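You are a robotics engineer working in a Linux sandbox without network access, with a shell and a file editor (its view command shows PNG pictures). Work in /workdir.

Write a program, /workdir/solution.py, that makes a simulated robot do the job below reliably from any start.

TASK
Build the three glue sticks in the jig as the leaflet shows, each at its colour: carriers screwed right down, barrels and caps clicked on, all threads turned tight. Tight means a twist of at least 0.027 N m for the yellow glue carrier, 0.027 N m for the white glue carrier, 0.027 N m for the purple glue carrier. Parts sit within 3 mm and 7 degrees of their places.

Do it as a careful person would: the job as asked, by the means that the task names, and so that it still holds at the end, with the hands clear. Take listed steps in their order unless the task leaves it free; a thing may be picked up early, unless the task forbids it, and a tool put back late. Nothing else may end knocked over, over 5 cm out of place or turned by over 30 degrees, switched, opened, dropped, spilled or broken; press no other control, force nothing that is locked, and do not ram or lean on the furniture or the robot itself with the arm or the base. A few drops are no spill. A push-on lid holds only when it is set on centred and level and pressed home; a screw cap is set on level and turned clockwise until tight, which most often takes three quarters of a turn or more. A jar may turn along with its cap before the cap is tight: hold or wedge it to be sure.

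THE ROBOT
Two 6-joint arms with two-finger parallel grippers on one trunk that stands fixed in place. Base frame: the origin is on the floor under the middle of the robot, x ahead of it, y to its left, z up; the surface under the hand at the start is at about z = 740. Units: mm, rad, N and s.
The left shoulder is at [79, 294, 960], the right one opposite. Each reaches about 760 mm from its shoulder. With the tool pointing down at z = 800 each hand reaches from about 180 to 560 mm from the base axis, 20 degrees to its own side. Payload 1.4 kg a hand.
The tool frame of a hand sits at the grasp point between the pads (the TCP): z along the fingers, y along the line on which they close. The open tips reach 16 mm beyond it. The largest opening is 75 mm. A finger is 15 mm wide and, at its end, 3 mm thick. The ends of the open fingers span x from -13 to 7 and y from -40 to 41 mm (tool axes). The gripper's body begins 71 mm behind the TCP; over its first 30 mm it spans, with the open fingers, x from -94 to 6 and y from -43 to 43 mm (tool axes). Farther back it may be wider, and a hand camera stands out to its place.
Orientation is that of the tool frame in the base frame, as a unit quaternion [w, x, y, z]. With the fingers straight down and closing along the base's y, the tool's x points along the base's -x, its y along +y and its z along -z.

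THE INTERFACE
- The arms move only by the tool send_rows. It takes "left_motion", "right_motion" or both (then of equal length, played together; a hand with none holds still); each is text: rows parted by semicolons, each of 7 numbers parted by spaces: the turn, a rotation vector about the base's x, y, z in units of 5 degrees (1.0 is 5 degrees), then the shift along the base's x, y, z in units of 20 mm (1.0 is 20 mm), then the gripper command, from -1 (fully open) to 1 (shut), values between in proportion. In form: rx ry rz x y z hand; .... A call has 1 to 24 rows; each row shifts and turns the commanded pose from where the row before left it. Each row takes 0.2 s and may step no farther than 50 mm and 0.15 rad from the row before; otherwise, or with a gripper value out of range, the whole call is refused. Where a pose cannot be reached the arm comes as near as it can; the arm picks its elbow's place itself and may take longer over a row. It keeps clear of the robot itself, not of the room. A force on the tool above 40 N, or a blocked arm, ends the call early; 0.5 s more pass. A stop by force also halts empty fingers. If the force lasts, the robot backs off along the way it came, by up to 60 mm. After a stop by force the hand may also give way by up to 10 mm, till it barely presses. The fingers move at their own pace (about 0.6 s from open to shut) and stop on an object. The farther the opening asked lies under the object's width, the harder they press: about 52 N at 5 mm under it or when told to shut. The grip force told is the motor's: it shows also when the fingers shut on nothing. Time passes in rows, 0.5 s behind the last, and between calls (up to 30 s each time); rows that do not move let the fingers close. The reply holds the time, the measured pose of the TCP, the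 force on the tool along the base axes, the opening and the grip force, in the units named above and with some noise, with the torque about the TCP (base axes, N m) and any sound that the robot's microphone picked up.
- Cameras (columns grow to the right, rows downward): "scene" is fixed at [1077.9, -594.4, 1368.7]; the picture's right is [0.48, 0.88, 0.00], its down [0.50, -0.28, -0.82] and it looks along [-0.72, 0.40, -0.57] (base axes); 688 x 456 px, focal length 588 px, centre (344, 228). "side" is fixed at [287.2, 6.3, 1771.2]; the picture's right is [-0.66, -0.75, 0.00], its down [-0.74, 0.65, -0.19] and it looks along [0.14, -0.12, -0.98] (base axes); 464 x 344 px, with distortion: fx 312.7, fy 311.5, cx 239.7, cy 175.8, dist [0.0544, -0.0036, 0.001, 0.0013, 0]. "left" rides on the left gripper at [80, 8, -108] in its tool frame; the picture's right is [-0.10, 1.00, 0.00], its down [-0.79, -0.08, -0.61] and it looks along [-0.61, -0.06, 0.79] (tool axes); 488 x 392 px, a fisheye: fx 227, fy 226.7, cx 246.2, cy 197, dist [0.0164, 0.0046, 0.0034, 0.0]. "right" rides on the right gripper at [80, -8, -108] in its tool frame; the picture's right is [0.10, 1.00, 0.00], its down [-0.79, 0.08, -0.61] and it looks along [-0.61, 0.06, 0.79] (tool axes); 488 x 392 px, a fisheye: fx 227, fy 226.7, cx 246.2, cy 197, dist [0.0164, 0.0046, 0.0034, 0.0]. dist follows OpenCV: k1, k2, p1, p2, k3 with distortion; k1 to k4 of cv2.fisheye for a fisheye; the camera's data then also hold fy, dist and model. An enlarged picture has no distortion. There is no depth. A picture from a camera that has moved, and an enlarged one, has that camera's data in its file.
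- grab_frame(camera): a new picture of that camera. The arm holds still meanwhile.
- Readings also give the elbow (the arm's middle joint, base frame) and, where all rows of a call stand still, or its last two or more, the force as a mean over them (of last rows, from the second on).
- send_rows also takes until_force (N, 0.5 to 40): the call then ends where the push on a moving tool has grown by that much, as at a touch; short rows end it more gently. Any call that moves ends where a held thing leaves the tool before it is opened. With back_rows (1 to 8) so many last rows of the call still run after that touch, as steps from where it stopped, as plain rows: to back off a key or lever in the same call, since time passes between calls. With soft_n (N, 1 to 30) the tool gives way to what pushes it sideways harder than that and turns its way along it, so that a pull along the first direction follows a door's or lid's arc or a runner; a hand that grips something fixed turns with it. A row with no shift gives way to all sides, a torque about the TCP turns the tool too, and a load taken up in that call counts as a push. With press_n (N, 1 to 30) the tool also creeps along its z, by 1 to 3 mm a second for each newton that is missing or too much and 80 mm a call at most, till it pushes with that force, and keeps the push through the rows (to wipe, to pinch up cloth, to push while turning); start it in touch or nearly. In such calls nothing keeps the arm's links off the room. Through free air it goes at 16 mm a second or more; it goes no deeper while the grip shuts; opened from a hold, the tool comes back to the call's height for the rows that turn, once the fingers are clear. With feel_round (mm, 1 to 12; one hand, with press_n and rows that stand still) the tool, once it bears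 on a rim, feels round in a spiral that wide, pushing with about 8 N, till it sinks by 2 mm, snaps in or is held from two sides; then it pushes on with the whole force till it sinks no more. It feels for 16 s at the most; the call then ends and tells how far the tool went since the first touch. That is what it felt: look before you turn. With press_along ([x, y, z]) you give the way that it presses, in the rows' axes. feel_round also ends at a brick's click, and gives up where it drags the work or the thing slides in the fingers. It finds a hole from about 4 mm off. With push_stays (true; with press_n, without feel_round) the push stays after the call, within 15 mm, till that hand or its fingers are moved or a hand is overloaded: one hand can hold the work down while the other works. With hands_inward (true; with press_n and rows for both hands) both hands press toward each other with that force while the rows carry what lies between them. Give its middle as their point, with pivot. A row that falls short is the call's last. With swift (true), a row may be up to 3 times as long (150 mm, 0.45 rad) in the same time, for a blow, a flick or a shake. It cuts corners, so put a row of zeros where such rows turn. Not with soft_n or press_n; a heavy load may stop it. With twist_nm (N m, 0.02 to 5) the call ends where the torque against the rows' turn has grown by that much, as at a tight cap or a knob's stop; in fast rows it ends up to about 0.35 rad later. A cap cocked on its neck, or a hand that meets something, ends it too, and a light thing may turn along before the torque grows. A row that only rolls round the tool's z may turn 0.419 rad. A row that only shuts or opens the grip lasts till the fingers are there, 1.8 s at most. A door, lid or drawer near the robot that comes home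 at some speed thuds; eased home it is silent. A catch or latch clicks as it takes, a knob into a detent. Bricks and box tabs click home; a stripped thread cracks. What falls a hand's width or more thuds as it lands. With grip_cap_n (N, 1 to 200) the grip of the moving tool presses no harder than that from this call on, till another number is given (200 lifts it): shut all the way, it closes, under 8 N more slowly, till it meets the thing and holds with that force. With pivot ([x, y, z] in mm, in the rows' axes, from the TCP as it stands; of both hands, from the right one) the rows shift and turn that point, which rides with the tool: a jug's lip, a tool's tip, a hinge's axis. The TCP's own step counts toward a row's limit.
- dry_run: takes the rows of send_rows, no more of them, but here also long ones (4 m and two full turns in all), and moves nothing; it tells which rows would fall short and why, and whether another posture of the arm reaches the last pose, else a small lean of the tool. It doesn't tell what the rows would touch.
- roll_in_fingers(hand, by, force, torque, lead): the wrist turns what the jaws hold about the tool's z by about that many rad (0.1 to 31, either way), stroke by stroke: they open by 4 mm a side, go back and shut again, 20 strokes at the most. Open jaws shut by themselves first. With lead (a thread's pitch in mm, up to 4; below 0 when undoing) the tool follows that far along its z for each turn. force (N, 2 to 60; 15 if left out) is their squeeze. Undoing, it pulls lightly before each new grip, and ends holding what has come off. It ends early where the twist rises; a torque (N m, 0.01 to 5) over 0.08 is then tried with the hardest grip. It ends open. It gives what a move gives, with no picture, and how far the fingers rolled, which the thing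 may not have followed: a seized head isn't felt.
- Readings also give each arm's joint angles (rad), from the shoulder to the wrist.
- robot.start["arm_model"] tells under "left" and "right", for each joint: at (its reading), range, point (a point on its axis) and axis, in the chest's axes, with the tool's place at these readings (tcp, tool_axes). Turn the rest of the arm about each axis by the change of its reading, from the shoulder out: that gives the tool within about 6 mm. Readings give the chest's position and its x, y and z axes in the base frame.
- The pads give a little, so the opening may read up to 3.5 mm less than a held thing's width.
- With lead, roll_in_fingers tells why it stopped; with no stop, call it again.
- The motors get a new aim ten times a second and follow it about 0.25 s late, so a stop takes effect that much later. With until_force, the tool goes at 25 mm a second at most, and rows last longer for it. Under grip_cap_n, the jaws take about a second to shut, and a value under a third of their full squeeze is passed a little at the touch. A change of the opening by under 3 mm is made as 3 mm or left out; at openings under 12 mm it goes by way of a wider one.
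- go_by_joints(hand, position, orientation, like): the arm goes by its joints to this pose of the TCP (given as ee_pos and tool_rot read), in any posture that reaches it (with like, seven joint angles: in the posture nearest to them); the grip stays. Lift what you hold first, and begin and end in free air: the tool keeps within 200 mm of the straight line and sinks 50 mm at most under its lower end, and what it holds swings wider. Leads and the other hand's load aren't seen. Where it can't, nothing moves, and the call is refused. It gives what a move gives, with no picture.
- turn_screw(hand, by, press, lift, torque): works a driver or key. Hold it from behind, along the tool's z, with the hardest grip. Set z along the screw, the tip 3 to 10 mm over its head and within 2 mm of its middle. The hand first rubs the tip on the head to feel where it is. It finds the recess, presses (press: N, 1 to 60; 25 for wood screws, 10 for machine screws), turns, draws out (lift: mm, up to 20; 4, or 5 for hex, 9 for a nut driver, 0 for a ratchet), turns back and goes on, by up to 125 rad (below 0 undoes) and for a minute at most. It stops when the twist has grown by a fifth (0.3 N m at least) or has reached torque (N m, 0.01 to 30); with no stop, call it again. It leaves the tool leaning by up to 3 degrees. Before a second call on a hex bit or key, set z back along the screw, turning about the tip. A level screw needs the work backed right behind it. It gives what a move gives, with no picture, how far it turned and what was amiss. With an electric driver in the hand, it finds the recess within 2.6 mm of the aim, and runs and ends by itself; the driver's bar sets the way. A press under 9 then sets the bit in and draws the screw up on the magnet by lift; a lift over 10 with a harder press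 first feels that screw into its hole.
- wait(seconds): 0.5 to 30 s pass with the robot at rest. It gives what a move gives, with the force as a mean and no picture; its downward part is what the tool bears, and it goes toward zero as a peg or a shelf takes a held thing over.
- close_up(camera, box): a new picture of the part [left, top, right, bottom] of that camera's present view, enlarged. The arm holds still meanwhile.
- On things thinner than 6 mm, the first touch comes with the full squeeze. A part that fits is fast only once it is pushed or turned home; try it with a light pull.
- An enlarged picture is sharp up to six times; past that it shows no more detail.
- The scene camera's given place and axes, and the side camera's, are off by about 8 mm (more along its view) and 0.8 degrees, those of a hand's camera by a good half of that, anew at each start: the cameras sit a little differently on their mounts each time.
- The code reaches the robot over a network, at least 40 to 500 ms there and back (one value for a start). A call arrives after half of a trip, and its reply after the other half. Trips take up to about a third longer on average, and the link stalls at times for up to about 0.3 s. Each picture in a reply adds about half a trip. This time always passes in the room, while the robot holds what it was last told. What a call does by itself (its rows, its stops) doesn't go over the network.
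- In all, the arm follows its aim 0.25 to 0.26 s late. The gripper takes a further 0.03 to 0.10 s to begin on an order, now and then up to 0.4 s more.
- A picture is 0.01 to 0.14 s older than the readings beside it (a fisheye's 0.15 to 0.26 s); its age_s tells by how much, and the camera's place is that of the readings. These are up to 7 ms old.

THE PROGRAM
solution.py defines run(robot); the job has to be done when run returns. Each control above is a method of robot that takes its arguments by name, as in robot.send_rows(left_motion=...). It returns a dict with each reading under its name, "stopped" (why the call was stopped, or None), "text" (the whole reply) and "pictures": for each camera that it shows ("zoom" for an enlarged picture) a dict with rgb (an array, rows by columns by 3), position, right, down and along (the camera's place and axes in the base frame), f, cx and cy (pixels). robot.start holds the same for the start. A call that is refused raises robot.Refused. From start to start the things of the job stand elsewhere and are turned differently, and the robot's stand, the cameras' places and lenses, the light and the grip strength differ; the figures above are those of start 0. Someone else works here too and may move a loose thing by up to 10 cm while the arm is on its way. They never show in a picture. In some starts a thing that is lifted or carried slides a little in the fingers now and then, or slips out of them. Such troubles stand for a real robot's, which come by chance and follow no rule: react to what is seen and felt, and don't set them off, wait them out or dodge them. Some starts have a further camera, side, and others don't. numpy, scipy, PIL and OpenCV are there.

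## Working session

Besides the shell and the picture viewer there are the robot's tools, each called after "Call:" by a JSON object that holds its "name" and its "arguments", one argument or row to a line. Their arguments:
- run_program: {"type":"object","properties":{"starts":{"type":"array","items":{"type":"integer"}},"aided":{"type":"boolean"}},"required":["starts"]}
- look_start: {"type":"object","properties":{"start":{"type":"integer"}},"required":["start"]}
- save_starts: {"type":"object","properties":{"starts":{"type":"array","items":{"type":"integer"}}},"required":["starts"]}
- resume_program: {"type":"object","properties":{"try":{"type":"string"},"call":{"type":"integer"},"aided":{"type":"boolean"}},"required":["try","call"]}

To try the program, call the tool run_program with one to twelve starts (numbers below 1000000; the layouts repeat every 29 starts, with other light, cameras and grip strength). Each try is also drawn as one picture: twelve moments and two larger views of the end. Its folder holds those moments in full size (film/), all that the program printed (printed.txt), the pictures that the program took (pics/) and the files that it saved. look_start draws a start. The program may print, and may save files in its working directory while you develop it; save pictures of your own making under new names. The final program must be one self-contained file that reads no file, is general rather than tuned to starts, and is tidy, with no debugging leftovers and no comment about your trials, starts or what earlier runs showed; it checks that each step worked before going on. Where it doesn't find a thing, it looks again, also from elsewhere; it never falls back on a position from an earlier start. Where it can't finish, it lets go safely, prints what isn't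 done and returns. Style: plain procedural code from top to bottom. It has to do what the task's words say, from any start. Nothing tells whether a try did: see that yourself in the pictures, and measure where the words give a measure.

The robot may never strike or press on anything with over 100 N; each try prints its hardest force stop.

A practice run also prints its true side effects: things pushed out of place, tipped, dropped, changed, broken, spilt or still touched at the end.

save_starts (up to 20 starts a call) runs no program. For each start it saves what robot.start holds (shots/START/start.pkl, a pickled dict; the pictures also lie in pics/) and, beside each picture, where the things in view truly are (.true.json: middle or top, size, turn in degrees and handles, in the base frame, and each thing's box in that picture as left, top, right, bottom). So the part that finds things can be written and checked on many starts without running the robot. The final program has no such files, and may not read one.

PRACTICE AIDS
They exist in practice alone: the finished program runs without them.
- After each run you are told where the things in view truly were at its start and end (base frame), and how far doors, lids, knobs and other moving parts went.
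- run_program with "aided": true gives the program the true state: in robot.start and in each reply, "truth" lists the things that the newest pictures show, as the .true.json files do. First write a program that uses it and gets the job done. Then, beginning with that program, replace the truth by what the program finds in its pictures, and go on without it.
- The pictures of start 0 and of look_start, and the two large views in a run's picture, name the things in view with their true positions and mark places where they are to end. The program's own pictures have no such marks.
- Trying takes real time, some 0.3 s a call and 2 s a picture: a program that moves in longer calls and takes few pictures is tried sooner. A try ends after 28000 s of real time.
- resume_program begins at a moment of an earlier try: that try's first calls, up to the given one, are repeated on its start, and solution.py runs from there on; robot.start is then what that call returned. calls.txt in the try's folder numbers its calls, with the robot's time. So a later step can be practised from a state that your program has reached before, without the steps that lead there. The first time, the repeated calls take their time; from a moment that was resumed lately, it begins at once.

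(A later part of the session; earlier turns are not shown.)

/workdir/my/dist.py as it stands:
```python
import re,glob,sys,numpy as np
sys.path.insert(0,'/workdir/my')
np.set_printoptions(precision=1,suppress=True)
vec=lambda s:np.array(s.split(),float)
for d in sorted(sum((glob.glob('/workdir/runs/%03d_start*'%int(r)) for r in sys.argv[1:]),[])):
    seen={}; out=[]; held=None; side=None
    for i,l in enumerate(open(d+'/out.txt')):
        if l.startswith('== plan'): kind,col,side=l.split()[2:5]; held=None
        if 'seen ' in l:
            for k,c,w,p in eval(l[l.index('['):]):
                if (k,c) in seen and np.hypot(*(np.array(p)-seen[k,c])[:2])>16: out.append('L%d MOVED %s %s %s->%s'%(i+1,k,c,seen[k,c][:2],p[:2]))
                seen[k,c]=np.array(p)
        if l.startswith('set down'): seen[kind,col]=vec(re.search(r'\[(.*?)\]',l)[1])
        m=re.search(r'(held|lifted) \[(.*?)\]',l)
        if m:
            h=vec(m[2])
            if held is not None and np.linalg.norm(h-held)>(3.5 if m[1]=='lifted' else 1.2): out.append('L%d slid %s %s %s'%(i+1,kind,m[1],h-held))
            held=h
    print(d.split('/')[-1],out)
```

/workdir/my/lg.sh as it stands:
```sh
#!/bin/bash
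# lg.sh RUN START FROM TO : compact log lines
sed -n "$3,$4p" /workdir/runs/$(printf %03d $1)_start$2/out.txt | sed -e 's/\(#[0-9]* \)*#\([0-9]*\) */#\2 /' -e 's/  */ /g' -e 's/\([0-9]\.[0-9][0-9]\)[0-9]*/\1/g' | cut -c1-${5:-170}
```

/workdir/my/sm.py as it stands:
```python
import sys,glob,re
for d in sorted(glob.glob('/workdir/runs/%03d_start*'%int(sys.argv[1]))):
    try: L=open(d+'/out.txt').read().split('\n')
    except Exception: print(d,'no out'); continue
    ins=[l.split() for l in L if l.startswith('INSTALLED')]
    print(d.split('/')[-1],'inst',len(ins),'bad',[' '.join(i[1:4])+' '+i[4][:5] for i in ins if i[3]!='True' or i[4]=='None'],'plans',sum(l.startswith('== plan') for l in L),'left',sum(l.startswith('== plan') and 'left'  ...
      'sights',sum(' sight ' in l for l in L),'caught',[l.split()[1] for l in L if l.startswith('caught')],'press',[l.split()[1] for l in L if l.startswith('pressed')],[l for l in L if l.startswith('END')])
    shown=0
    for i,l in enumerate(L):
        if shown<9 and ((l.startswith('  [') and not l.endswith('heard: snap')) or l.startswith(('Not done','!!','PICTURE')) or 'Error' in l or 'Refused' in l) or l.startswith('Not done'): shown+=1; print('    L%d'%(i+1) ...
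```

Call:
{"name": "run_program", "arguments": {
  "starts": [14,72,101,22,23,24,26,27,35,36,39,44]
}}

```text
start 14: the program ran to its end; ended at 2121 s after 1312 calls; force stops 0; side effects: wj white glue on the floor; picture: runs/037_start14/film.png
truly, at the start (base frame, mm): yellow twist knob middle [541.0, 173.0, 774.0], turned -109.0 degrees; yellow glue core middle [591.0, 76.0, 778.0], turned -109.0 degrees; white twist knob middle [516.0, 103.0, 774.0], turned -109.0 degrees; white glue core middle [641.0, 217.0, 778.0], turned -109.0 degrees; purple twist knob middle [566.0, 244.0, 774.0], turned -109.0 degrees; purple glue core middle [616.0, 147.0, 778.0], turned -109.0 degrees; yellow glue carrier middle [440.0, 129.0, 750.0], turned -109.0 degrees; yellow stick barrel middle [578.0, -401.0, 786.0], turned -80.0 degrees; yellow sample cap middle [479.0, -496.0, 758.0], turned -80.0 degrees; white glue carrier middle [465.0, 200.0, 750.0], turned -109.0 degrees; white stick barrel middle [564.0, -328.0, 786.0], turned -80.0 degrees; white sample cap middle [451.0, -348.0, 758.0], turned -80.0 degrees; purple glue carrier middle [490.0, 271.0, 750.0], turned -109.0 degrees; purple stick barrel middle [592.0, -475.0, 786.0], turned -80.0 degrees; purple sample cap middle [465.0, -422.0, 758.0], turned -80.0 degrees; kitting tray middle [541.0, 173.0, 745.0], turned -109.0 degrees
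truly, at the end (base frame, mm): yellow twist knob middle [570.0, -20.0, 782.0], turned -150.0 degrees; yellow glue core middle [569.0, -20.0, 818.0], turned -135.0 degrees; white twist knob middle [570.0, -100.0, 783.0], turned -154.0 degrees; white glue core middle [627.0, -325.0, 12.0], turned 59.0 degrees; purple twist knob middle [570.0, -180.0, 783.0], turned -150.0 degrees; purple glue core middle [570.0, -181.0, 818.0], turned -150.0 degrees; yellow glue carrier middle [570.0, -20.0, 778.0], turned 49.0 degrees; yellow stick barrel middle [570.0, -21.0, 808.0], turned -38.0 degrees; yellow sample cap middle [569.0, -21.0, 851.0], turned -24.0 degrees; white glue carrier middle [570.0, -100.0, 778.0], turned 30.0 degrees; white stick barrel middle [564.0, -328.0, 786.0], turned -80.0 degrees; white sample cap middle [451.0, -348.0, 758.0], turned -80.0 degrees; purple glue carrier middle [570.0, -180.0, 778.0], turned 30.0 degrees; purple stick barrel middle [570.0, -180.0, 808.0], turned -47.0 degrees; purple sample cap middle [570.0, -180.0, 851.0], turned -48.0 degrees; kitting tray middle [519.0, -412.0, 745.0], turned -80.0 degrees

start 72: the program ran to its end; ended at 2332 s after 1327 calls; force stops 2, the hardest at 40 N; side effects: none; picture: runs/037_start72/film.png
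truly, at the start (base frame, mm): yellow twist knob middle [541.0, 173.0, 774.0], turned -109.0 degrees; yellow glue core middle [591.0, 76.0, 778.0], turned -109.0 degrees; white twist knob middle [516.0, 103.0, 774.0], turned -109.0 degrees; white glue core middle [641.0, 217.0, 778.0], turned -109.0 degrees; purple twist knob middle [566.0, 244.0, 774.0], turned -109.0 degrees; purple glue core middle [616.0, 147.0, 778.0], turned -109.0 degrees; yellow glue carrier middle [440.0, 129.0, 750.0], turned -109.0 degrees; yellow stick barrel middle [578.0, -401.0, 786.0], turned -80.0 degrees; yellow sample cap middle [479.0, -496.0, 758.0], turned -80.0 degrees; white glue carrier middle [465.0, 200.0, 750.0], turned -109.0 degrees; white stick barrel middle [564.0, -328.0, 786.0], turned -80.0 degrees; white sample cap middle [451.0, -348.0, 758.0], turned -80.0 degrees; purple glue carrier middle [490.0, 271.0, 750.0], turned -109.0 degrees; purple stick barrel middle [592.0, -475.0, 786.0], turned -80.0 degrees; purple sample cap middle [465.0, -422.0, 758.0], turned -80.0 degrees; kitting tray middle [541.0, 173.0, 745.0], turned -109.0 degrees
truly, at the end (base frame, mm): yellow twist knob middle [588.0, -11.0, 772.0], turned -149.0 degrees; yellow glue core middle [428.0, -23.0, 752.0], turned 121.0 degrees; white twist knob middle [570.0, -100.0, 783.0], turned -150.0 degrees; white glue core middle [571.0, -100.0, 818.0], turned -153.0 degrees; purple twist knob middle [569.0, -180.0, 783.0], turned -150.0 degrees; purple glue core middle [570.0, -180.0, 818.0], turned -153.0 degrees; yellow glue carrier middle [585.0, -13.0, 771.0], turned 89.0 degrees; yellow stick barrel middle [578.0, -401.0, 786.0], turned -80.0 degrees; yellow sample cap middle [479.0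, -496.0, 758.0], turned -80.0 degrees; white glue carrier middle [570.0, -100.0, 778.0], turned 33.0 degrees; white stick barrel middle [570.0, -100.0, 808.0], turned -54.0 degrees; white sample cap middle [570.0, -100.0, 851.0], turned -50.0 degrees; purple glue carrier middle [569.0, -180.0, 778.0], turned 14.0 degrees; purple stick barrel middle [569.0, -180.0, 808.0], turned -44.0 degrees; purple sample cap middle [569.0, -180.0, 851.0], turned -47.0 degrees; kitting tray middle [519.0, -412.0, 745.0], turned -80.0 degrees

start 101: the program ran to its end; ended at 2034 s after 1365 calls; force stops 4, the hardest at 40 N; side effects: none; picture: runs/037_start101/film.png
truly, at the start (base frame, mm): yellow twist knob middle [541.0, 173.0, 774.0], turned -109.0 degrees; yellow glue core middle [591.0, 76.0, 778.0], turned -109.0 degrees; white twist knob middle [516.0, 103.0, 774.0], turned -109.0 degrees; white glue core middle [641.0, 217.0, 778.0], turned -109.0 degrees; purple twist knob middle [566.0, 244.0, 774.0], turned -109.0 degrees; purple glue core middle [616.0, 147.0, 778.0], turned -109.0 degrees; yellow glue carrier middle [440.0, 129.0, 750.0], turned -109.0 degrees; yellow stick barrel middle [578.0, -401.0, 786.0], turned -80.0 degrees; yellow sample cap middle [479.0, -496.0, 758.0], turned -80.0 degrees; white glue carrier middle [465.0, 200.0, 750.0], turned -109.0 degrees; white stick barrel middle [564.0, -328.0, 786.0], turned -80.0 degrees; white sample cap middle [451.0, -348.0, 758.0], turned -80.0 degrees; purple glue carrier middle [490.0, 271.0, 750.0], turned -109.0 degrees; purple stick barrel middle [592.0, -475.0, 786.0], turned -80.0 degrees; purple sample cap middle [465.0, -422.0, 758.0], turned -80.0 degrees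; kitting tray middle [519.0, -412.0, 745.0], turned -80.0 degrees
truly, at the end (base frame, mm): yellow twist knob middle [571.0, -20.0, 783.0], turned -150.0 degrees; yellow glue core middle [404.0, 46.0, 752.0], turned 137.0 degrees; white twist knob middle [570.0, -100.0, 783.0], turned -154.0 degrees; white glue core middle [433.0, -211.0, 752.0], turned -114.0 degrees; purple twist knob middle [570.0, -180.0, 783.0], turned -150.0 degrees; purple glue core middle [406.0, -34.0, 752.0], turned 127.0 degrees; yellow glue carrier middle [571.0, -20.0, 778.0], turned 50.0 degrees; yellow stick barrel middle [578.0, -401.0, 786.0], turned -80.0 degrees; yellow sample cap middle [479.0, -496.0, 758.0], turned -80.0 degrees; white glue carrier middle [570.0, -100.0, 778.0], turned 29.0 degrees; white stick barrel middle [564.0, -328.0, 786.0], turned -80.0 degrees; white sample cap middle [451.0, -348.0, 758.0], turned -80.0 degrees; purple glue carrier middle [570.0, -180.0, 778.0], turned 14.0 degrees; purple stick barrel middle [592.0, -475.0, 786.0], turned -80.0 degrees; purple sample cap middle [465.0, -422.0, 758.0], turned -80.0 degrees; kitting tray middle [519.0, -412.0, 745.0], turned -80.0 degrees

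start 22: the program ran to its end; ended at 1753 s after 1007 calls; force stops 0; side effects: none; picture: runs/037_start22/film.png
truly, at the start (base frame, mm): yellow twist knob middle [496.0, 64.0, 774.0], turned -94.0 degrees; yellow glue core middle [571.0, -16.0, 778.0], turned -94.0 degrees; white twist knob middle [491.0, -11.0, 774.0], turned -94.0 degrees; white glue core middle [581.0, 133.0, 778.0], turned -94.0 degrees; purple twist knob middle [502.0, 139.0, 774.0], turned -94.0 degrees; purple glue core middle [576.0, 59.0, 778.0], turned -94.0 degrees; yellow glue carrier middle [412.0, -5.0, 750.0], turned -94.0 degrees; yellow stick barrel middle [505.0, -515.0, 786.0], turned -83.0 degrees; yellow sample cap middle [400.0, -604.0, 758.0], turned -83.0 degrees; white glue carrier middle [417.0, 69.0, 750.0], turned -94.0 degrees; white stick barrel middle [496.0, -441.0, 786.0], turned -83.0 degrees; white sample cap middle [381.0, -455.0, 758.0], turned -83.0 degrees; purple glue carrier middle [422.0, 144.0, 750.0], turned -94.0 degrees; purple stick barrel middle [514.0, -590.0, 786.0], turned -83.0 degrees; purple sample cap middle [391.0, -529.0, 758.0], turned -83.0 degrees; kitting tray middle [445.0, -522.0, 745.0], turned -83.0 degrees
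truly, at the end (base frame, mm): yellow twist knob middle [519.0, -120.0, 783.0], turned -150.0 degrees; yellow glue core middle [519.0, -120.0, 818.0], turned -101.0 degrees; white twist knob middle [520.0, -200.0, 783.0], turned -151.0 degrees; white glue core middle [520.0, -200.0, 818.0], turned -144.0 degrees; purple twist knob middle [520.0, -280.0, 783.0], turned -149.0 degrees; purple glue core middle [519.0, -280.0, 818.0], turned -148.0 degrees; yellow glue carrier middle [519.0, -120.0, 778.0], turned 68.0 degrees; yellow stick barrel middle [519.0, -120.0, 808.0], turned -36.0 degrees; yellow sample cap middle [519.0, -120.0, 851.0], turned -20.0 degrees; white glue carrier middle [520.0, -200.0, 778.0], turned 52.0 degrees; white stick barrel middle [520.0, -200.0, 808.0], turned -52.0 degrees; white sample cap middle [520.0, -200.0, 851.0], turned -45.0 degrees; purple glue carrier middle [520.0, -280.0, 778.0], turned 40.0 degrees; purple stick barrel middle [520.0, -280.0, 808.0], turned -47.0 degrees; purple sample cap middle [520.0, -280.0, 851.0], turned -45.0 degrees; kitting tray middle [445.0, -522.0, 745.0], turned -83.0 degrees

start 23: the program ran to its end; ended at 1976 s after 1013 calls; force stops 0; side effects: none; picture: runs/037_start23/film.png
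truly, at the start (base frame, mm): yellow twist knob middle [468.0, 119.0, 774.0], turned -89.0 degrees; yellow glue core middle [550.0, 46.0, 778.0], turned -89.0 degrees; white twist knob middle [470.0, 44.0, 774.0], turned -89.0 degrees; white glue core middle [547.0, 195.0, 778.0], turned -89.0 degrees; purple twist knob middle [467.0, 194.0, 774.0], turned -89.0 degrees; purple glue core middle [548.0, 121.0, 778.0], turned -89.0 degrees; yellow glue carrier middle [390.0, 42.0, 750.0], turned -89.0 degrees; yellow stick barrel middle [566.0, -466.0, 786.0], turned -101.0 degrees; yellow sample cap middle [439.0, -519.0, 758.0], turned -101.0 degrees; white glue carrier middle [388.0, 117.0, 750.0], turned -89.0 degrees; white stick barrel middle [580.0, -393.0, 786.0], turned -101.0 degrees; white sample cap middle [467.0, -371.0, 758.0], turned -101.0 degrees; purple glue carrier middle [387.0, 192.0, 750.0], turned -89.0 degrees; purple stick barrel middle [552.0, -540.0, 786.0], turned -101.0 degrees; purple sample cap middle [453.0, -445.0, 758.0], turned -101.0 degrees; kitting tray middle [468.0, 119.0, 745.0], turned -89.0 degrees
truly, at the end (base frame, mm): yellow twist knob middle [520.0, -70.0, 783.0], turned -151.0 degrees; yellow glue core middle [520.0, -71.0, 818.0], turned -118.0 degrees; white twist knob middle [520.0, -150.0, 783.0], turned -151.0 degrees; white glue core middle [520.0, -150.0, 818.0], turned -141.0 degrees; purple twist knob middle [520.0, -230.0, 783.0], turned -149.0 degrees; purple glue core middle [519.0, -230.0, 818.0], turned -142.0 degrees; yellow glue carrier middle [520.0, -70.0, 778.0], turned 70.0 degrees; yellow stick barrel middle [520.0, -70.0, 808.0], turned -55.0 degrees; yellow sample cap middle [520.0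, -70.0, 851.0], turned -45.0 degrees; white glue carrier middle [520.0, -150.0, 778.0], turned 58.0 degrees; white stick barrel middle [520.0, -150.0, 808.0], turned -72.0 degrees; white sample cap middle [520.0, -150.0, 851.0], turned -73.0 degrees; purple glue carrier middle [520.0, -230.0, 778.0], turned 46.0 degrees; purple stick barrel middle [519.0, -230.0, 808.0], turned -65.0 degrees; purple sample cap middle [519.0, -230.0, 851.0], turned -72.0 degrees; kitting tray middle [507.0, -455.0, 745.0], turned -101.0 degrees

start 24: the program ran to its end; ended at 1576 s after 1004 calls; force stops 0; side effects: none; picture: runs/037_start24/film.png
truly, at the start (base frame, mm): yellow twist knob middle [479.0, 103.0, 774.0], turned -107.0 degrees; yellow glue core middle [533.0, 8.0, 778.0], turned -107.0 degrees; white twist knob middle [457.0, 32.0, 774.0], turned -107.0 degrees; white glue core middle [578.0, 151.0, 778.0], turned -107.0 degrees; purple twist knob middle [501.0, 175.0, 774.0], turned -107.0 degrees; purple glue core middle [555.0, 80.0, 778.0], turned -107.0 degrees; yellow glue carrier middle [380.0, 55.0, 750.0], turned -107.0 degrees; yellow stick barrel middle [531.0, -521.0, 786.0], turned -97.0 degrees; yellow sample cap middle [407.0, -580.0, 758.0], turned -97.0 degrees; white glue carrier middle [403.0, 127.0, 750.0], turned -107.0 degrees; white stick barrel middle [541.0, -446.0, 786.0], turned -97.0 degrees; white sample cap middle [427.0, -431.0, 758.0], turned -97.0 degrees; purple glue carrier middle [425.0, 199.0, 750.0], turned -107.0 degrees; purple stick barrel middle [521.0, -595.0, 786.0], turned -97.0 degrees; purple sample cap middle [417.0, -506.0, 758.0], turned -97.0 degrees; kitting tray middle [479.0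, 103.0, 745.0], turned -107.0 degrees
truly, at the end (base frame, mm): yellow twist knob middle [470.0, -120.0, 783.0], turned -150.0 degrees; yellow glue core middle [470.0, -120.0, 818.0], turned -115.0 degrees; white twist knob middle [470.0, -200.0, 783.0], turned -150.0 degrees; white glue core middle [470.0, -200.0, 818.0], turned -163.0 degrees; purple twist knob middle [469.0, -280.0, 783.0], turned -150.0 degrees; purple glue core middle [469.0, -280.0, 818.0], turned -164.0 degrees; yellow glue carrier middle [470.0, -120.0, 778.0], turned 48.0 degrees; yellow stick barrel middle [470.0, -120.0, 808.0], turned -48.0 degrees; yellow sample cap middle [470.0, -120.0, 851.0], turned -34.0 degrees; white glue carrier middle [470.0, -200.0, 778.0], turned 36.0 degrees; white stick barrel middle [470.0, -200.0, 808.0], turned -66.0 degrees; white sample cap middle [470.0, -200.0, 851.0], turned -63.0 degrees; purple glue carrier middle [469.0, -280.0, 778.0], turned 5.0 degrees; purple stick barrel middle [469.0, -280.0, 808.0], turned -61.0 degrees; purple sample cap middle [469.0, -280.0, 851.0], turned -64.0 degrees; kitting tray middle [471.0, -513.0, 745.0], turned -97.0 degrees

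start 26: the program ran to its end; ended at 1791 s after 1118 calls; force stops 0; side effects: none; picture: runs/037_start26/film.png
truly, at the start (base frame, mm): yellow twist knob middle [497.0, 80.0, 774.0], turned -75.0 degrees; yellow glue core middle [593.0, 28.0, 778.0], turned -75.0 degrees; white twist knob middle [516.0, 8.0, 774.0], turned -75.0 degrees; white glue core middle [555.0, 173.0, 778.0], turned -75.0 degrees; purple twist knob middle [478.0, 153.0, 774.0], turned -75.0 degrees; purple glue core middle [574.0, 101.0, 778.0], turned -75.0 degrees; yellow glue carrier middle [438.0, -12.0, 750.0], turned -75.0 degrees; yellow stick barrel middle [549.0, -537.0, 786.0], turned -68.0 degrees; yellow sample cap middle [470.0, -649.0, 758.0], turned -68.0 degrees; white glue carrier middle [419.0, 60.0, 750.0], turned -75.0 degrees; white stick barrel middle [522.0, -467.0, 786.0], turned -68.0 degrees; white sample cap middle [415.0, -509.0, 758.0], turned -68.0 degrees; purple glue carrier middle [400.0, 133.0, 750.0], turned -75.0 degrees; purple stick barrel middle [577.0, -606.0, 786.0], turned -68.0 degrees; purple sample cap middle [443.0, -579.0, 758.0], turned -68.0 degrees; kitting tray middle [497.0, 80.0, 745.0], turned -75.0 degrees
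truly, at the end (base frame, mm): yellow twist knob middle [470.0, -170.0, 782.0], turned -90.0 degrees; yellow glue core middle [470.0, -170.0, 818.0], turned -113.0 degrees; white twist knob middle [470.0, -250.0, 782.0], turned -90.0 degrees; white glue core middle [470.0, -251.0, 818.0], turned -128.0 degrees; purple twist knob middle [469.0, -330.0, 783.0], turned -89.0 degrees; purple glue core middle [470.0, -330.0, 818.0], turned -124.0 degrees; yellow glue carrier middle [470.0, -170.0, 778.0], turned 85.0 degrees; yellow stick barrel middle [470.0, -170.0, 808.0], turned -24.0 degrees; yellow sample cap middle [470.0, -170.0, 851.0], turned -10.0 degrees; white glue carrier middle [470.0, -250.0, 778.0], turned 66.0 degrees; white stick barrel middle [470.0, -250.0, 808.0], turned -40.0 degrees; white sample cap middle [470.0, -250.0, 851.0], turned -29.0 degrees; purple glue carrier middle [469.0, -330.0, 778.0], turned 48.0 degrees; purple stick barrel middle [469.0, -330.0, 808.0], turned -40.0 degrees; purple sample cap middle [469.0, -330.0, 851.0], turned -36.0 degrees; kitting tray middle [494.0, -559.0, 745.0], turned -68.0 degrees

start 27: the program ran to its end; ended at 1835 s after 1059 calls; force stops 0; side effects: none; picture: runs/037_start27/film.png
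truly, at the start (base frame, mm): yellow twist knob middle [447.0, 184.0, 774.0], turned -81.0 degrees; yellow glue core middle [538.0, 123.0, 778.0], turned -81.0 degrees; white twist knob middle [459.0, 110.0, 774.0], turned -81.0 degrees; white glue core middle [514.0, 271.0, 778.0], turned -81.0 degrees; purple twist knob middle [435.0, 258.0, 774.0], turned -81.0 degrees; purple glue core middle [526.0, 197.0, 778.0], turned -81.0 degrees; yellow glue carrier middle [380.0, 98.0, 750.0], turned -81.0 degrees; yellow stick barrel middle [534.0, -463.0, 786.0], turned -102.0 degrees; yellow sample cap middle [406.0, -511.0, 758.0], turned -102.0 degrees; white glue carrier middle [368.0, 172.0, 750.0], turned -81.0 degrees; white stick barrel middle [550.0, -390.0, 786.0], turned -102.0 degrees; white sample cap middle [438.0, -365.0, 758.0], turned -102.0 degrees; purple glue carrier middle [356.0, 246.0, 750.0], turned -81.0 degrees; purple stick barrel middle [518.0, -536.0, 786.0], turned -102.0 degrees; purple sample cap middle [422.0, -438.0, 758.0], turned -102.0 degrees; kitting tray middle [447.0, 184.0, 745.0], turned -81.0 degrees
truly, at the end (base frame, mm): yellow twist knob middle [520.0, -70.0, 783.0], turned -151.0 degrees; yellow glue core middle [520.0, -70.0, 818.0], turned -114.0 degrees; white twist knob middle [520.0, -150.0, 783.0], turned -150.0 degrees; white glue core middle [521.0, -150.0, 818.0], turned -135.0 degrees; purple twist knob middle [520.0, -231.0, 782.0], turned -150.0 degrees; purple glue core middle [519.0, -231.0, 818.0], turned -144.0 degrees; yellow glue carrier middle [520.0, -70.0, 778.0], turned 73.0 degrees; yellow stick barrel middle [520.0, -70.0, 808.0], turned -56.0 degrees; yellow sample cap middle [520.0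, -70.0, 851.0], turned -56.0 degrees; white glue carrier middle [520.0, -150.0, 778.0], turned 65.0 degrees; white stick barrel middle [520.0, -150.0, 808.0], turned -73.0 degrees; white sample cap middle [520.0, -150.0, 851.0], turned -81.0 degrees; purple glue carrier middle [520.0, -231.0, 778.0], turned 40.0 degrees; purple stick barrel middle [520.0, -231.0, 808.0], turned -66.0 degrees; purple sample cap middle [519.0, -231.0, 851.0], turned -73.0 degrees; kitting tray middle [476.0, -450.0, 745.0], turned -102.0 degrees

start 35: the program ran to its end; ended at 1948 s after 1066 calls; force stops 0; side effects: none; picture: runs/037_start35/film.png
truly, at the start (base frame, mm): yellow twist knob middle [472.0, 179.0, 774.0], turned -108.0 degrees; yellow glue core middle [524.0, 83.0, 778.0], turned -108.0 degrees; white twist knob middle [448.0, 108.0, 774.0], turned -108.0 degrees; white glue core middle [571.0, 225.0, 778.0], turned -108.0 degrees; purple twist knob middle [495.0, 250.0, 774.0], turned -108.0 degrees; purple glue core middle [548.0, 154.0, 778.0], turned -108.0 degrees; yellow glue carrier middle [372.0, 133.0, 750.0], turned -108.0 degrees; yellow stick barrel middle [527.0, -457.0, 786.0], turned -82.0 degrees; yellow sample cap middle [424.0, -548.0, 758.0], turned -82.0 degrees; white glue carrier middle [396.0, 204.0, 750.0], turned -108.0 degrees; white stick barrel middle [516.0, -383.0, 786.0], turned -82.0 degrees; white sample cap middle [402.0, -400.0, 758.0], turned -82.0 degrees; purple glue carrier middle [420.0, 275.0, 750.0], turned -108.0 degrees; purple stick barrel middle [538.0, -532.0, 786.0], turned -82.0 degrees; purple sample cap middle [413.0, -474.0, 758.0], turned -82.0 degrees; kitting tray middle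 [468.0, -466.0, 745.0], turned -82.0 degrees
truly, at the end (base frame, mm): yellow twist knob middle [520.0, -70.0, 783.0], turned -152.0 degrees; yellow glue core middle [520.0, -70.0, 818.0], turned -122.0 degrees; white twist knob middle [520.0, -150.0, 783.0], turned -151.0 degrees; white glue core middle [519.0, -151.0, 818.0], turned -158.0 degrees; purple twist knob middle [520.0, -230.0, 783.0], turned -151.0 degrees; purple glue core middle [520.0, -230.0, 818.0], turned -160.0 degrees; yellow glue carrier middle [520.0, -70.0, 778.0], turned 41.0 degrees; yellow stick barrel middle [520.0, -70.0, 808.0], turned -36.0 degrees; yellow sample cap middle [520.0, -70.0, 851.0], turned -21.0 degrees; white glue carrier middle [520.0, -150.0, 778.0], turned 33.0 degrees; white stick barrel middle [519.0, -150.0, 808.0], turned -53.0 degrees; white sample cap middle [519.0, -150.0, 851.0], turned -46.0 degrees; purple glue carrier middle [520.0, -230.0, 778.0], turned 6.0 degrees; purple stick barrel middle [520.0, -230.0, 808.0], turned -46.0 degrees; purple sample cap middle [520.0, -230.0, 851.0], turned -47.0 degrees; kitting tray middle [468.0, -466.0, 745.0], turned -82.0 degrees

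start 36: the program ran to its end; ended at 1859 s after 1021 calls; force stops 0; side effects: none; picture: runs/037_start36/film.png
truly, at the start (base frame, mm): yellow twist knob middle [491.0, 112.0, 774.0], turned -100.0 degrees; yellow glue core middle [557.0, 25.0, 778.0], turned -100.0 degrees; white twist knob middle [479.0, 38.0, 774.0], turned -100.0 degrees; white glue core middle [583.0, 173.0, 778.0], turned -100.0 degrees; purple twist knob middle [504.0, 186.0, 774.0], turned -100.0 degrees; purple glue core middle [570.0, 99.0, 778.0], turned -100.0 degrees; yellow glue carrier middle [400.0, 52.0, 750.0], turned -100.0 degrees; yellow stick barrel middle [589.0, -517.0, 786.0], turned -122.0 degrees; yellow sample cap middle [452.0, -519.0, 758.0], turned -122.0 degrees; white glue carrier middle [412.0, 126.0, 750.0], turned -100.0 degrees; white stick barrel middle [629.0, -453.0, 786.0], turned -122.0 degrees; white sample cap middle [532.0, -392.0, 758.0], turned -122.0 degrees; purple glue carrier middle [425.0, 200.0, 750.0], turned -100.0 degrees; purple stick barrel middle [549.0, -580.0, 786.0], turned -122.0 degrees; purple sample cap middle [492.0, -456.0, 758.0], turned -122.0 degrees; kitting tray middle [491.0, 112.0, 745.0], turned -100.0 degrees
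truly, at the end (base frame, mm): yellow twist knob middle [569.0, -120.0, 782.0], turned -150.0 degrees; yellow glue core middle [570.0, -120.0, 818.0], turned -109.0 degrees; white twist knob middle [570.0, -201.0, 783.0], turned -151.0 degrees; white glue core middle [570.0, -200.0, 818.0], turned -156.0 degrees; purple twist knob middle [570.0, -280.0, 782.0], turned -150.0 degrees; purple glue core middle [569.0, -280.0, 818.0], turned -156.0 degrees; yellow glue carrier middle [569.0, -120.0, 778.0], turned 54.0 degrees; yellow stick barrel middle [569.0, -120.0, 808.0], turned -80.0 degrees; yellow sample cap middle [569.0, -120.0, 850.0], turned -73.0 degrees; white glue carrier middle [570.0, -201.0, 778.0], turned 40.0 degrees; white stick barrel middle [570.0, -201.0, 808.0], turned -95.0 degrees; white sample cap middle [570.0, -201.0, 851.0], turned -99.0 degrees; purple glue carrier middle [570.0, -280.0, 778.0], turned 16.0 degrees; purple stick barrel middle [570.0, -280.0, 808.0], turned -90.0 degrees; purple sample cap middle [569.0, -280.0, 850.0], turned -99.0 degrees; kitting tray middle [538.0, -485.0, 745.0], turned -122.0 degrees

start 39: the program ran to its end; ended at 1647 s after 979 calls; force stops 0; side effects: none; picture: runs/037_start39/film.png
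truly, at the start (base frame, mm): yellow twist knob middle [514.0, 17.0, 774.0], turned -113.0 degrees; yellow glue core middle [558.0, -84.0, 778.0], turned -113.0 degrees; white twist knob middle [484.0, -52.0, 774.0], turned -113.0 degrees; white glue core middle [617.0, 54.0, 778.0], turned -113.0 degrees; purple twist knob middle [543.0, 86.0, 774.0], turned -113.0 degrees; purple glue core middle [587.0, -15.0, 778.0], turned -113.0 degrees; yellow glue carrier middle [411.0, -21.0, 750.0], turned -113.0 degrees; yellow stick barrel middle [548.0, -598.0, 786.0], turned -94.0 degrees; yellow sample cap middle [428.0, -664.0, 758.0], turned -94.0 degrees; white glue carrier middle [440.0, 48.0, 750.0], turned -113.0 degrees; white stick barrel middle [554.0, -523.0, 786.0], turned -94.0 degrees; white sample cap middle [439.0, -514.0, 758.0], turned -94.0 degrees; purple glue carrier middle [469.0, 117.0, 750.0], turned -113.0 degrees; purple stick barrel middle [543.0, -673.0, 786.0], turned -94.0 degrees; purple sample cap middle [433.0, -589.0, 758.0], turned -94.0 degrees; kitting tray middle [488.0, -593.0, 745.0], turned -94.0 degrees
truly, at the end (base frame, mm): yellow twist knob middle [520.0, -220.0, 783.0], turned -151.0 degrees; yellow glue core middle [520.0, -220.0, 818.0], turned -126.0 degrees; white twist knob middle [520.0, -300.0, 782.0], turned -149.0 degrees; white glue core middle [520.0, -300.0, 818.0], turned -167.0 degrees; purple twist knob middle [519.0, -380.0, 783.0], turned -150.0 degrees; purple glue core middle [520.0, -380.0, 818.0], turned -151.0 degrees; yellow glue carrier middle [520.0, -220.0, 778.0], turned 37.0 degrees; yellow stick barrel middle [520.0, -220.0, 808.0], turned -53.0 degrees; yellow sample cap middle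 [520.0, -220.0, 851.0], turned -40.0 degrees; white glue carrier middle [520.0, -300.0, 778.0], turned 25.0 degrees; white stick barrel middle [520.0, -300.0, 808.0], turned -68.0 degrees; white sample cap middle [520.0, -300.0, 850.0], turned -64.0 degrees; purple glue carrier middle [519.0, -380.0, 778.0], turned 11.0 degrees; purple stick barrel middle [519.0, -380.0, 808.0], turned -66.0 degrees; purple sample cap middle [519.0, -380.0, 851.0], turned -66.0 degrees; kitting tray middle [488.0, -593.0, 745.0], turned -94.0 degrees

start 44: the program ran to its end; ended at 1906 s after 1176 calls; force stops 0; side effects: none; picture: runs/037_start44/film.png
truly, at the start (base frame, mm): yellow twist knob middle [516.0, 172.0, 774.0], turned -86.0 degrees; yellow glue core middle [601.0, 103.0, 778.0], turned -86.0 degrees; white twist knob middle [521.0, 98.0, 774.0], turned -86.0 degrees; white glue core middle [591.0, 252.0, 778.0], turned -86.0 degrees; purple twist knob middle [511.0, 247.0, 774.0], turned -86.0 degrees; purple glue core middle [596.0, 177.0, 778.0], turned -86.0 degrees; yellow glue carrier middle [441.0, 92.0, 750.0], turned -86.0 degrees; yellow stick barrel middle [553.0, -456.0, 786.0], turned -89.0 degrees; yellow sample cap middle [440.0, -534.0, 758.0], turned -89.0 degrees; white glue carrier middle [436.0, 167.0, 750.0], turned -86.0 degrees; white stick barrel middle [551.0, -381.0, 786.0], turned -89.0 degrees; white sample cap middle [436.0, -384.0, 758.0], turned -89.0 degrees; purple glue carrier middle [431.0, 242.0, 750.0], turned -86.0 degrees; purple stick barrel middle [555.0, -531.0, 786.0], turned -89.0 degrees; purple sample cap middle [438.0, -459.0, 758.0], turned -89.0 degrees; kitting tray middle [493.0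, -458.0, 745.0], turned -89.0 degrees
truly, at the end (base frame, mm): yellow twist knob middle [570.0, -70.0, 783.0], turned -152.0 degrees; yellow glue core middle [570.0, -70.0, 818.0], turned -109.0 degrees; white twist knob middle [570.0, -150.0, 782.0], turned -150.0 degrees; white glue core middle [570.0, -150.0, 818.0], turned -131.0 degrees; purple twist knob middle [570.0, -230.0, 782.0], turned -150.0 degrees; purple glue core middle [570.0, -231.0, 818.0], turned -134.0 degrees; yellow glue carrier middle [570.0, -70.0, 778.0], turned 70.0 degrees; yellow stick barrel middle [570.0, -70.0, 808.0], turned -46.0 degrees; yellow sample cap middle [570.0, -70.0, 851.0], turned -31.0 degrees; white glue carrier middle [570.0, -150.0, 778.0], turned 61.0 degrees; white stick barrel middle [570.0, -150.0, 808.0], turned -61.0 degrees; white sample cap middle [570.0, -150.0, 851.0], turned -59.0 degrees; purple glue carrier middle [570.0, -230.0, 778.0], turned 40.0 degrees; purple stick barrel middle [570.0, -230.0, 808.0], turned -54.0 degrees; purple sample cap middle [570.0, -230.0, 851.0], turned -57.0 degrees; kitting tray middle [493.0, -458.0, 745.0], turned -89.0 degrees
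```

```bash
cd /workdir && python3 my/sm.py 37 160; python3 my/dist.py 37
```

```text
037_start101 inst 6 bad [] plans 18 left 7 sights 43 caught [] press [] ['END real 1685 cpu 182 sim 2034 calls 1365']
    L286  [722 1411s] send_rows r {} [532.7, -28.0, 837.1] F [-0.7, -0.3, 1.1] op 22.9 13.0 stopped in row 5 (right hand): the force on the tool passed its limit at 40 N
    L289  [726 1415s] send_rows r {} [508.3, -41.3, 809.2] F [-2.0, -1.3, -3.4] op 22.9 12.0 stopped in row 3 (right hand): the force on the tool passed its limit at 40 
    L294 !! gone ('core', 'yellow')
    L318  [865 1577s] send_rows r {} [585.0, -164.9, 913.6] F [-3.2, -1.0, 0.5] op 23.1 11.6 right hand out of reach, approached as far as the arm can: row 12 (row 12: t
    L319  [866 1580s] send_rows r {} [571.5, -168.1, 856.0] F [0.3, 0.4, -2.0] op 23.2 12.3 stopped in row 2 (right hand): the force on the tool passed its limit at 40 N
    L322  [870 1584s] send_rows r {} [572.2, -168.2, 861.5] F [8.6, 2.3, -0.3] op 23.2 12.2 stopped in row 4 (right hand): the force on the tool passed its limit at 40 N
    L327 !! gone ('core', 'purple')
    L347 !! gone ('core', 'white')
    L388 Not done on the yellow stick: core, barrel, cap.
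    L389 Not done on the white stick: core, barrel, cap.
    L390 Not done on the purple stick: core, barrel, cap.
037_start14 inst 12 bad [] plans 22 left 8 sights 123 caught [] press ['15', '24', '30', '12'] ['END real 1785 cpu 133 sim 2120 calls 1312']
    L240 !! not gripped
    L376  [945 1717s] send_rows l {} [463.0, -44.8, 793.2] F [1.1, -0.3, -1.0] op 37.9 0.1 heard: thud, thud
    L379 !! gone ('core', 'white')
    L495 Not done on the white stick: core, barrel, cap.
037_start22 inst 15 bad [] plans 18 left 3 sights 162 caught [] press ['21', '24', '18', '21', '18', '15'] ['END real 1519 cpu 90 sim 1753 calls 1007']
037_start23 inst 15 bad [] plans 19 left 4 sights 160 caught [] press ['24', '21', '24', '15', '12', '21'] ['END real 1670 cpu 86 sim 1976 calls 1013']
037_start24 inst 15 bad [] plans 19 left 4 sights 164 caught [] press ['18', '21', '24', '21', '21', '21'] ['END real 1404 cpu 86 sim 1576 calls 1004']
037_start26 inst 15 bad [] plans 19 left 4 sights 159 caught [] press ['24', '24', '24', '15', '24', '18'] ['END real 1566 cpu 88 sim 1791 calls 1118']
037_start27 inst 15 bad [] plans 22 left 6 sights 137 caught [] press ['18', '21', '21', '15', '18', '12'] ['END real 1562 cpu 89 sim 1835 calls 1059']
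    L135 !! not gripped
037_start35 inst 15 bad [] plans 20 left 5 sights 160 caught [] press ['21', '21', '18', '18', '21', '15'] ['END real 1613 cpu 91 sim 1948 calls 1066']
037_start36 inst 15 bad [] plans 19 left 4 sights 154 caught [] press ['18', '21', '15', '18', '21', '12'] ['END real 1617 cpu 88 sim 1859 calls 1021']
037_start39 inst 15 bad [] plans 17 left 2 sights 149 caught [] press ['18', '24', '15', '21', '24', '15'] ['END real 1487 cpu 92 sim 1647 calls 979']
037_start44 inst 15 bad [] plans 22 left 7 sights 171 caught [] press ['18', '24', '18', '21', '18', '12'] ['END real 1639 cpu 96 sim 1906 calls 1176']
037_start72 inst 12 bad [] plans 21 left 7 sights 147 caught [] press ['24', '24', '15', '18'] ['END real 1883 cpu 130 sim 2332 calls 1327']
    L314  [781 1577s] send_rows r {} [567.2, -8.5, 873.8] F [8.1, 5.2, -0.3] op 23.0 14.3 stopped in row 4 (right hand): the force on the tool passed its limit at 40 N (
    L317  [785 1582s] send_rows r {} [564.5, -10.2, 864.0] F [-3.6, -1.7, -2.2] op 23.2 15.2 stopped in row 3 (right hand): the force on the tool passed its limit at 40 
    L325 !! gone ('core', 'yellow')
    L513 Not done on the yellow stick: core, barrel, cap.
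037_start101 ['L285 slid core held [10.5 -0.2 16.2]', 'L317 slid core lifted [ 4.2 -0.1 14.2]', 'L343 slid core lifted [-3.9  0.4 -2.5]']
037_start14 ['L241 MOVED carrier purple [477. 268.]->[495.0, 202.0]', 'L345 slid core lifted [2.  0.  3.5]', 'L397 slid barrel held [-0.4  0.1  1.1]']
037_start22 ['L288 slid core lifted [5.8 0.  1.9]', 'L368 slid barrel held [-0.8  0.   1.5]']
037_start23 []
037_start24 ['L186 slid carrier held [-0.8  0.2  1.1]', 'L237 slid core held [ 1.1 -0.1 -0.9]', 'L246 slid core lifted [-3.  -0.2 -3.6]', 'L345 slid barrel held [ 0.6 -0.  -1.2]']
037_start26 ['L390 slid barrel held [-0.5  0.1  1.1]']
037_start27 ['L136 MOVED carrier white [373. 177.]->[378.0, 119.0]', 'L205 slid carrier held [-0.9  0.1  1.3]', 'L375 slid barrel held [-0.8 -0.1  1.5]']
037_start35 []
037_start36 ['L136 slid carrier lifted [ 3.6 -0.1  0.9]', 'L142 slid carrier held [-0.6  0.1  1.1]', 'L311 slid barrel held [-0.6  0.1  1.2]', 'L315 slid barrel held [ 0.9 -0.1 -1.9]', 'L316 slid barrel held [-0.8  0.2  1.9]']
037_start39 ['L62 slid knob lifted [-2.1  0.1 -2.9]', 'L366 slid barrel held [-0.6  0.1  1.4]', 'L367 slid barrel held [ 0.7 -0.1 -1.4]']
037_start44 ['L383 slid barrel held [-0.6  0.1  1.4]']
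037_start72 ['L319 slid core held [ 9.3  0.4 -1. ]']
```

```bash
cd /workdir && bash my/lg.sh 37 101 268 348 200 | grep -v "seen right \[.*(.*(" ; echo ------; bash my/lg.sh 37 14 366 380 200
```

```text
#272 seen left [('core', 'purple', 77, [600.0, 144.0, 744.0]), ('core', 'yellow', 73, [575.0, 73.0, 744.0])]
#273 gauge core [573.8 71.42 743.25] ax [-0.1 -0.07] yaw -0.0 0.97
#274 gauge core [574.02 71.49 743.65] ax [-0.05 -0.1 ] yaw -0.0 0.97
gripped core yellow held [20.98 -0. 47.67] ax [-29.7 -0.01] yaw 23.6 y -0.02 opening 23.4
moving [-0.9 -0.29 0.48]
moving [-0.89 -0.29 0.42]
moving [-0.98 -0.3 0.45]
moving [-0.96 -0.2 0.47]
moving [-0.85 -0.31 0.5 ]
#275 lifted [20.19 0.19 46.77] ax [-29.67 -0.12] yaw 24.1 0.99
set down [452.93 -58.8 740.4 ] goal [452.32 -57.86 743.95] steps 7 force 0.5 [-1.4 1.1 1.6]
== plan core yellow right [25. 31.53 28.93] [555.08 -26.22 783.82] t 1376.7
#276 seen right [('core', 'yellow', 79, [451.0, -56.0, 744.0])]
#277 gauge core [451.38 -54.08 740.78] ax [-0.06 -0.36] yaw -0.0 0.96
#278 gauge core [451.52 -54.29 740.12] ax [ 0.01 -0.19] yaw -0.0 0.93
gripped core yellow held [18.1 0. 51.31] ax [-24.9 -0.05] yaw -31.5 y 0.58 opening 23.2
#279 lifted [17.67 0.36 50.27] ax [-24.95 -0.48] yaw -29.5 0.92
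#281 sight [-10.13 -7.2 46.8 ] lean [-3.44 -2.55] yaw -2.5 m 0.62 0.72 held [28.14 0.2 66.45] F [-9.4 -5.9 -1.3]
 [722 1411s] send_rows r {} [532.7, -28.0, 837.1] F [-0.7, -0.3, 1.1] T [-0.01, -0.1, -0.06] op 22.9 13.0 stopped in row 5 (right hand): the force on the tool passed its limit at 40 N (the readings ar
moving [-4.93 -2.39 -7.11]
#283 !! put aside core yellow
 [726 1415s] send_rows r {} [508.3, -41.3, 809.2] F [-2.0, -1.3, -3.4] T [0.0, 0.01, -0.03] op 22.9 12.0 stopped in row 3 (right hand): the force on the tool passed its limit at 40 N (the readings are
lifted [28.14 0.2 66.45] ax [-21.07 -1.22] yaw -25.0 0.26
set down [456.27 -53.45 756.06] goal [450.94 -56.16 743.77] steps 0 force -0.9 [ 0.9 0.3 -0.6]
== plan core yellow right [30. 31.88 29.16] [565.13 -18. 788.19] t 1425.3
#284 seen right []
!! gone ('core', 'yellow')
#293 seen right []
#329 seen right [('core', 'purple', 81, [601.0, 143.0, 744.0])]
#365 seen right [('barrel', 'white', 71, [552.0, -335.0, 744.0])]
CHECKPOINT core_purple call 824
== plan core purple left [ 30. -16.19 -42.37] [450.94 -56.16 743.77] t 1494.7
#366 seen left [('core', 'purple', 75, [599.0, 145.0, 744.0])]
#367 gauge core [599.13 145.84 743.64] ax [-0.14 -0.14] yaw -0.0 0.97
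#368 gauge core [599.12 145.92 743.47] ax [-0.07 -0.18] yaw -0.0 0.96
gripped core purple held [22.25 -0. 48.62] ax [-30.02 -0.01] yaw 16.3 y -0.30 opening 23.6
#369 lifted [21.6 -0.13 47.7 ] ax [-29.98 0.28] yaw 15.2 0.98
set down [451.79 -55.42 740.28] goal [450.94 -56.16 743.77] steps 7 force 0.8 [-0.6 -1. 1.8]
== plan core purple right [15. 31.96 13.54] [ 565.84 -177.99 788.4 ] t 1545.3
#370 seen right [('core', 'purple', 59, [449.0, -53.0, 744.0])]
#371 gauge core [449.4 -50.78 740.32] ax [ 0.11 -0.31] yaw -0.0 0.96
#372 gauge core [449.56 -50.69 739.52] ax [ 0.19 -0.18] yaw -0.0 0.98
gripped core purple held [11.12 0. 50.82] ax [-15.22 -0. ] yaw -31.9 y 0.19 opening 23.2
#373 lifted [15.3 -0.09 65.04] ax [-12.74 0.06] yaw -32.5 0.96
 [865 1577s] send_rows r {} [585.0, -164.9, 913.6] F [-3.2, -1.0, 0.5] T [0.08, -0.37, 0.01] op 23.1 11.6 right hand out of reach, approached as far as the arm can: row 12 (row 12: the arm can't take 
 [866 1580s] send_rows r {} [571.5, -168.1, 856.0] F [0.3, 0.4, -2.0] T [0.01, 0.04, 0.0] op 23.2 12.3 stopped in row 2 (right hand): the force on the tool passed its limit at 40 N (the readings are f
moving [1.55 0.16 0.45]
#375 !! put aside core purple
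 [870 1584s] send_rows r {} [572.2, -168.2, 861.5] F [8.6, 2.3, -0.3] T [-0.01, 0.06, -0.01] op 23.2 12.2 stopped in row 4 (right hand): the force on the tool passed its limit at 40 N (the readings ar
lifted [15.3 -0.09 65.04] ax [-12.74 0.06] yaw -32.5 0.26
set down [450.32 -51.9 736.89] goal [448.95 -53.1 743.83] steps 8 force 0.1 [-1.2 -2. -0.3]
== plan core purple right [15. 32.43 12.91] [ 565.56 -183.99 787.86] t 1604.9
#376 seen right []
!! gone ('core', 'purple')
#385 seen right []
#394 seen right [('core', 'white', 66, [629.0, 217.0, 744.0])]
#403 seen right [('core', 'white', 64, [629.0, 219.0, 744.0])]
#412 seen right [('core', 'white', 64, [628.0, 218.0, 744.0])]
#421 seen right []
#457 seen right [('barrel', 'white', 80, [552.0, -336.0, 744.0])]
CHECKPOINT core_white call 976
== plan core white left [ 30. -8.23 -42.27] [448.95 -53.1 743.83] t 1674.8
#458 seen left [('core', 'white', 70, [622.0, 217.0, 744.0])]
#459 gauge core [622. 215.18 743.12] ax [-0.14 -0.3 ] yaw -0.0 0.95
#460 gauge core [621.96 214.95 743.11] ax [-0.1 -0.32] yaw -0.0 0.99
gripped core white held [21.69 -0. 47.88] ax [-30.02 -0.04] yaw 8.2 y -0.45 opening 23.2
#461 lifted [17.83 0.41 45.42] ax [-29.29 -0.41] yaw 9.7 0.95
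set down [462.13 -67.79 761.3 ] goal [448.95 -53.1 743.83] steps 3 force 8.0 [-2.4 1. 8. ]
== plan core white right [20. 29.99 21.19] [ 565.25 -103.99 787.73] t 1720.1
#462 seen right []
!! gone ('core', 'white')
#471 seen right []
------
#383 free core [ 0.86 0.25 31.26] lean [0.29 0.16] m 0.97 0.90
INSTALLED core purple True 31.25
CHECKPOINT core_white call 918
== plan core white left [ 30. -8.1 -42.64] [449.02 -57.85 743.86] t 1669.8
#384 seen left [('core', 'white', 73, [628.0, 213.0, 744.0])]
#385 gauge core [627.23 212.15 744.04] ax [-0.21 -0.22] yaw 0.0 0.91
#386 gauge core [627.56 212.35 743.79] ax [-0.14 -0.26] yaw 0.0 0.97
gripped core white held [20.22 0. 48.91] ax [-29.67 -0.03] yaw 8.3 y 0.11 opening 23.2
#387 lifted [19.16 -0.15 47.68] ax [-29.68 0.05] yaw 8.0 0.98
set down [476.21 -81.59 757.25] goal [449.02 -57.85 743.86] steps 8 force 9.4 [ 2.2 -1.3 9.2]
 [945 1717s] send_rows l {} [463.0, -44.8, 793.2] F [1.1, -0.3, -1.0] T [-0.05, 0.04, -0.04] op 37.9 0.1 heard: thud, thud
== plan core white right [20. 27.69 21.27] [ 555.76 -106.93 785.45] t 1717.3
#388 seen right []
!! gone ('core', 'white')
#397 seen right []
```

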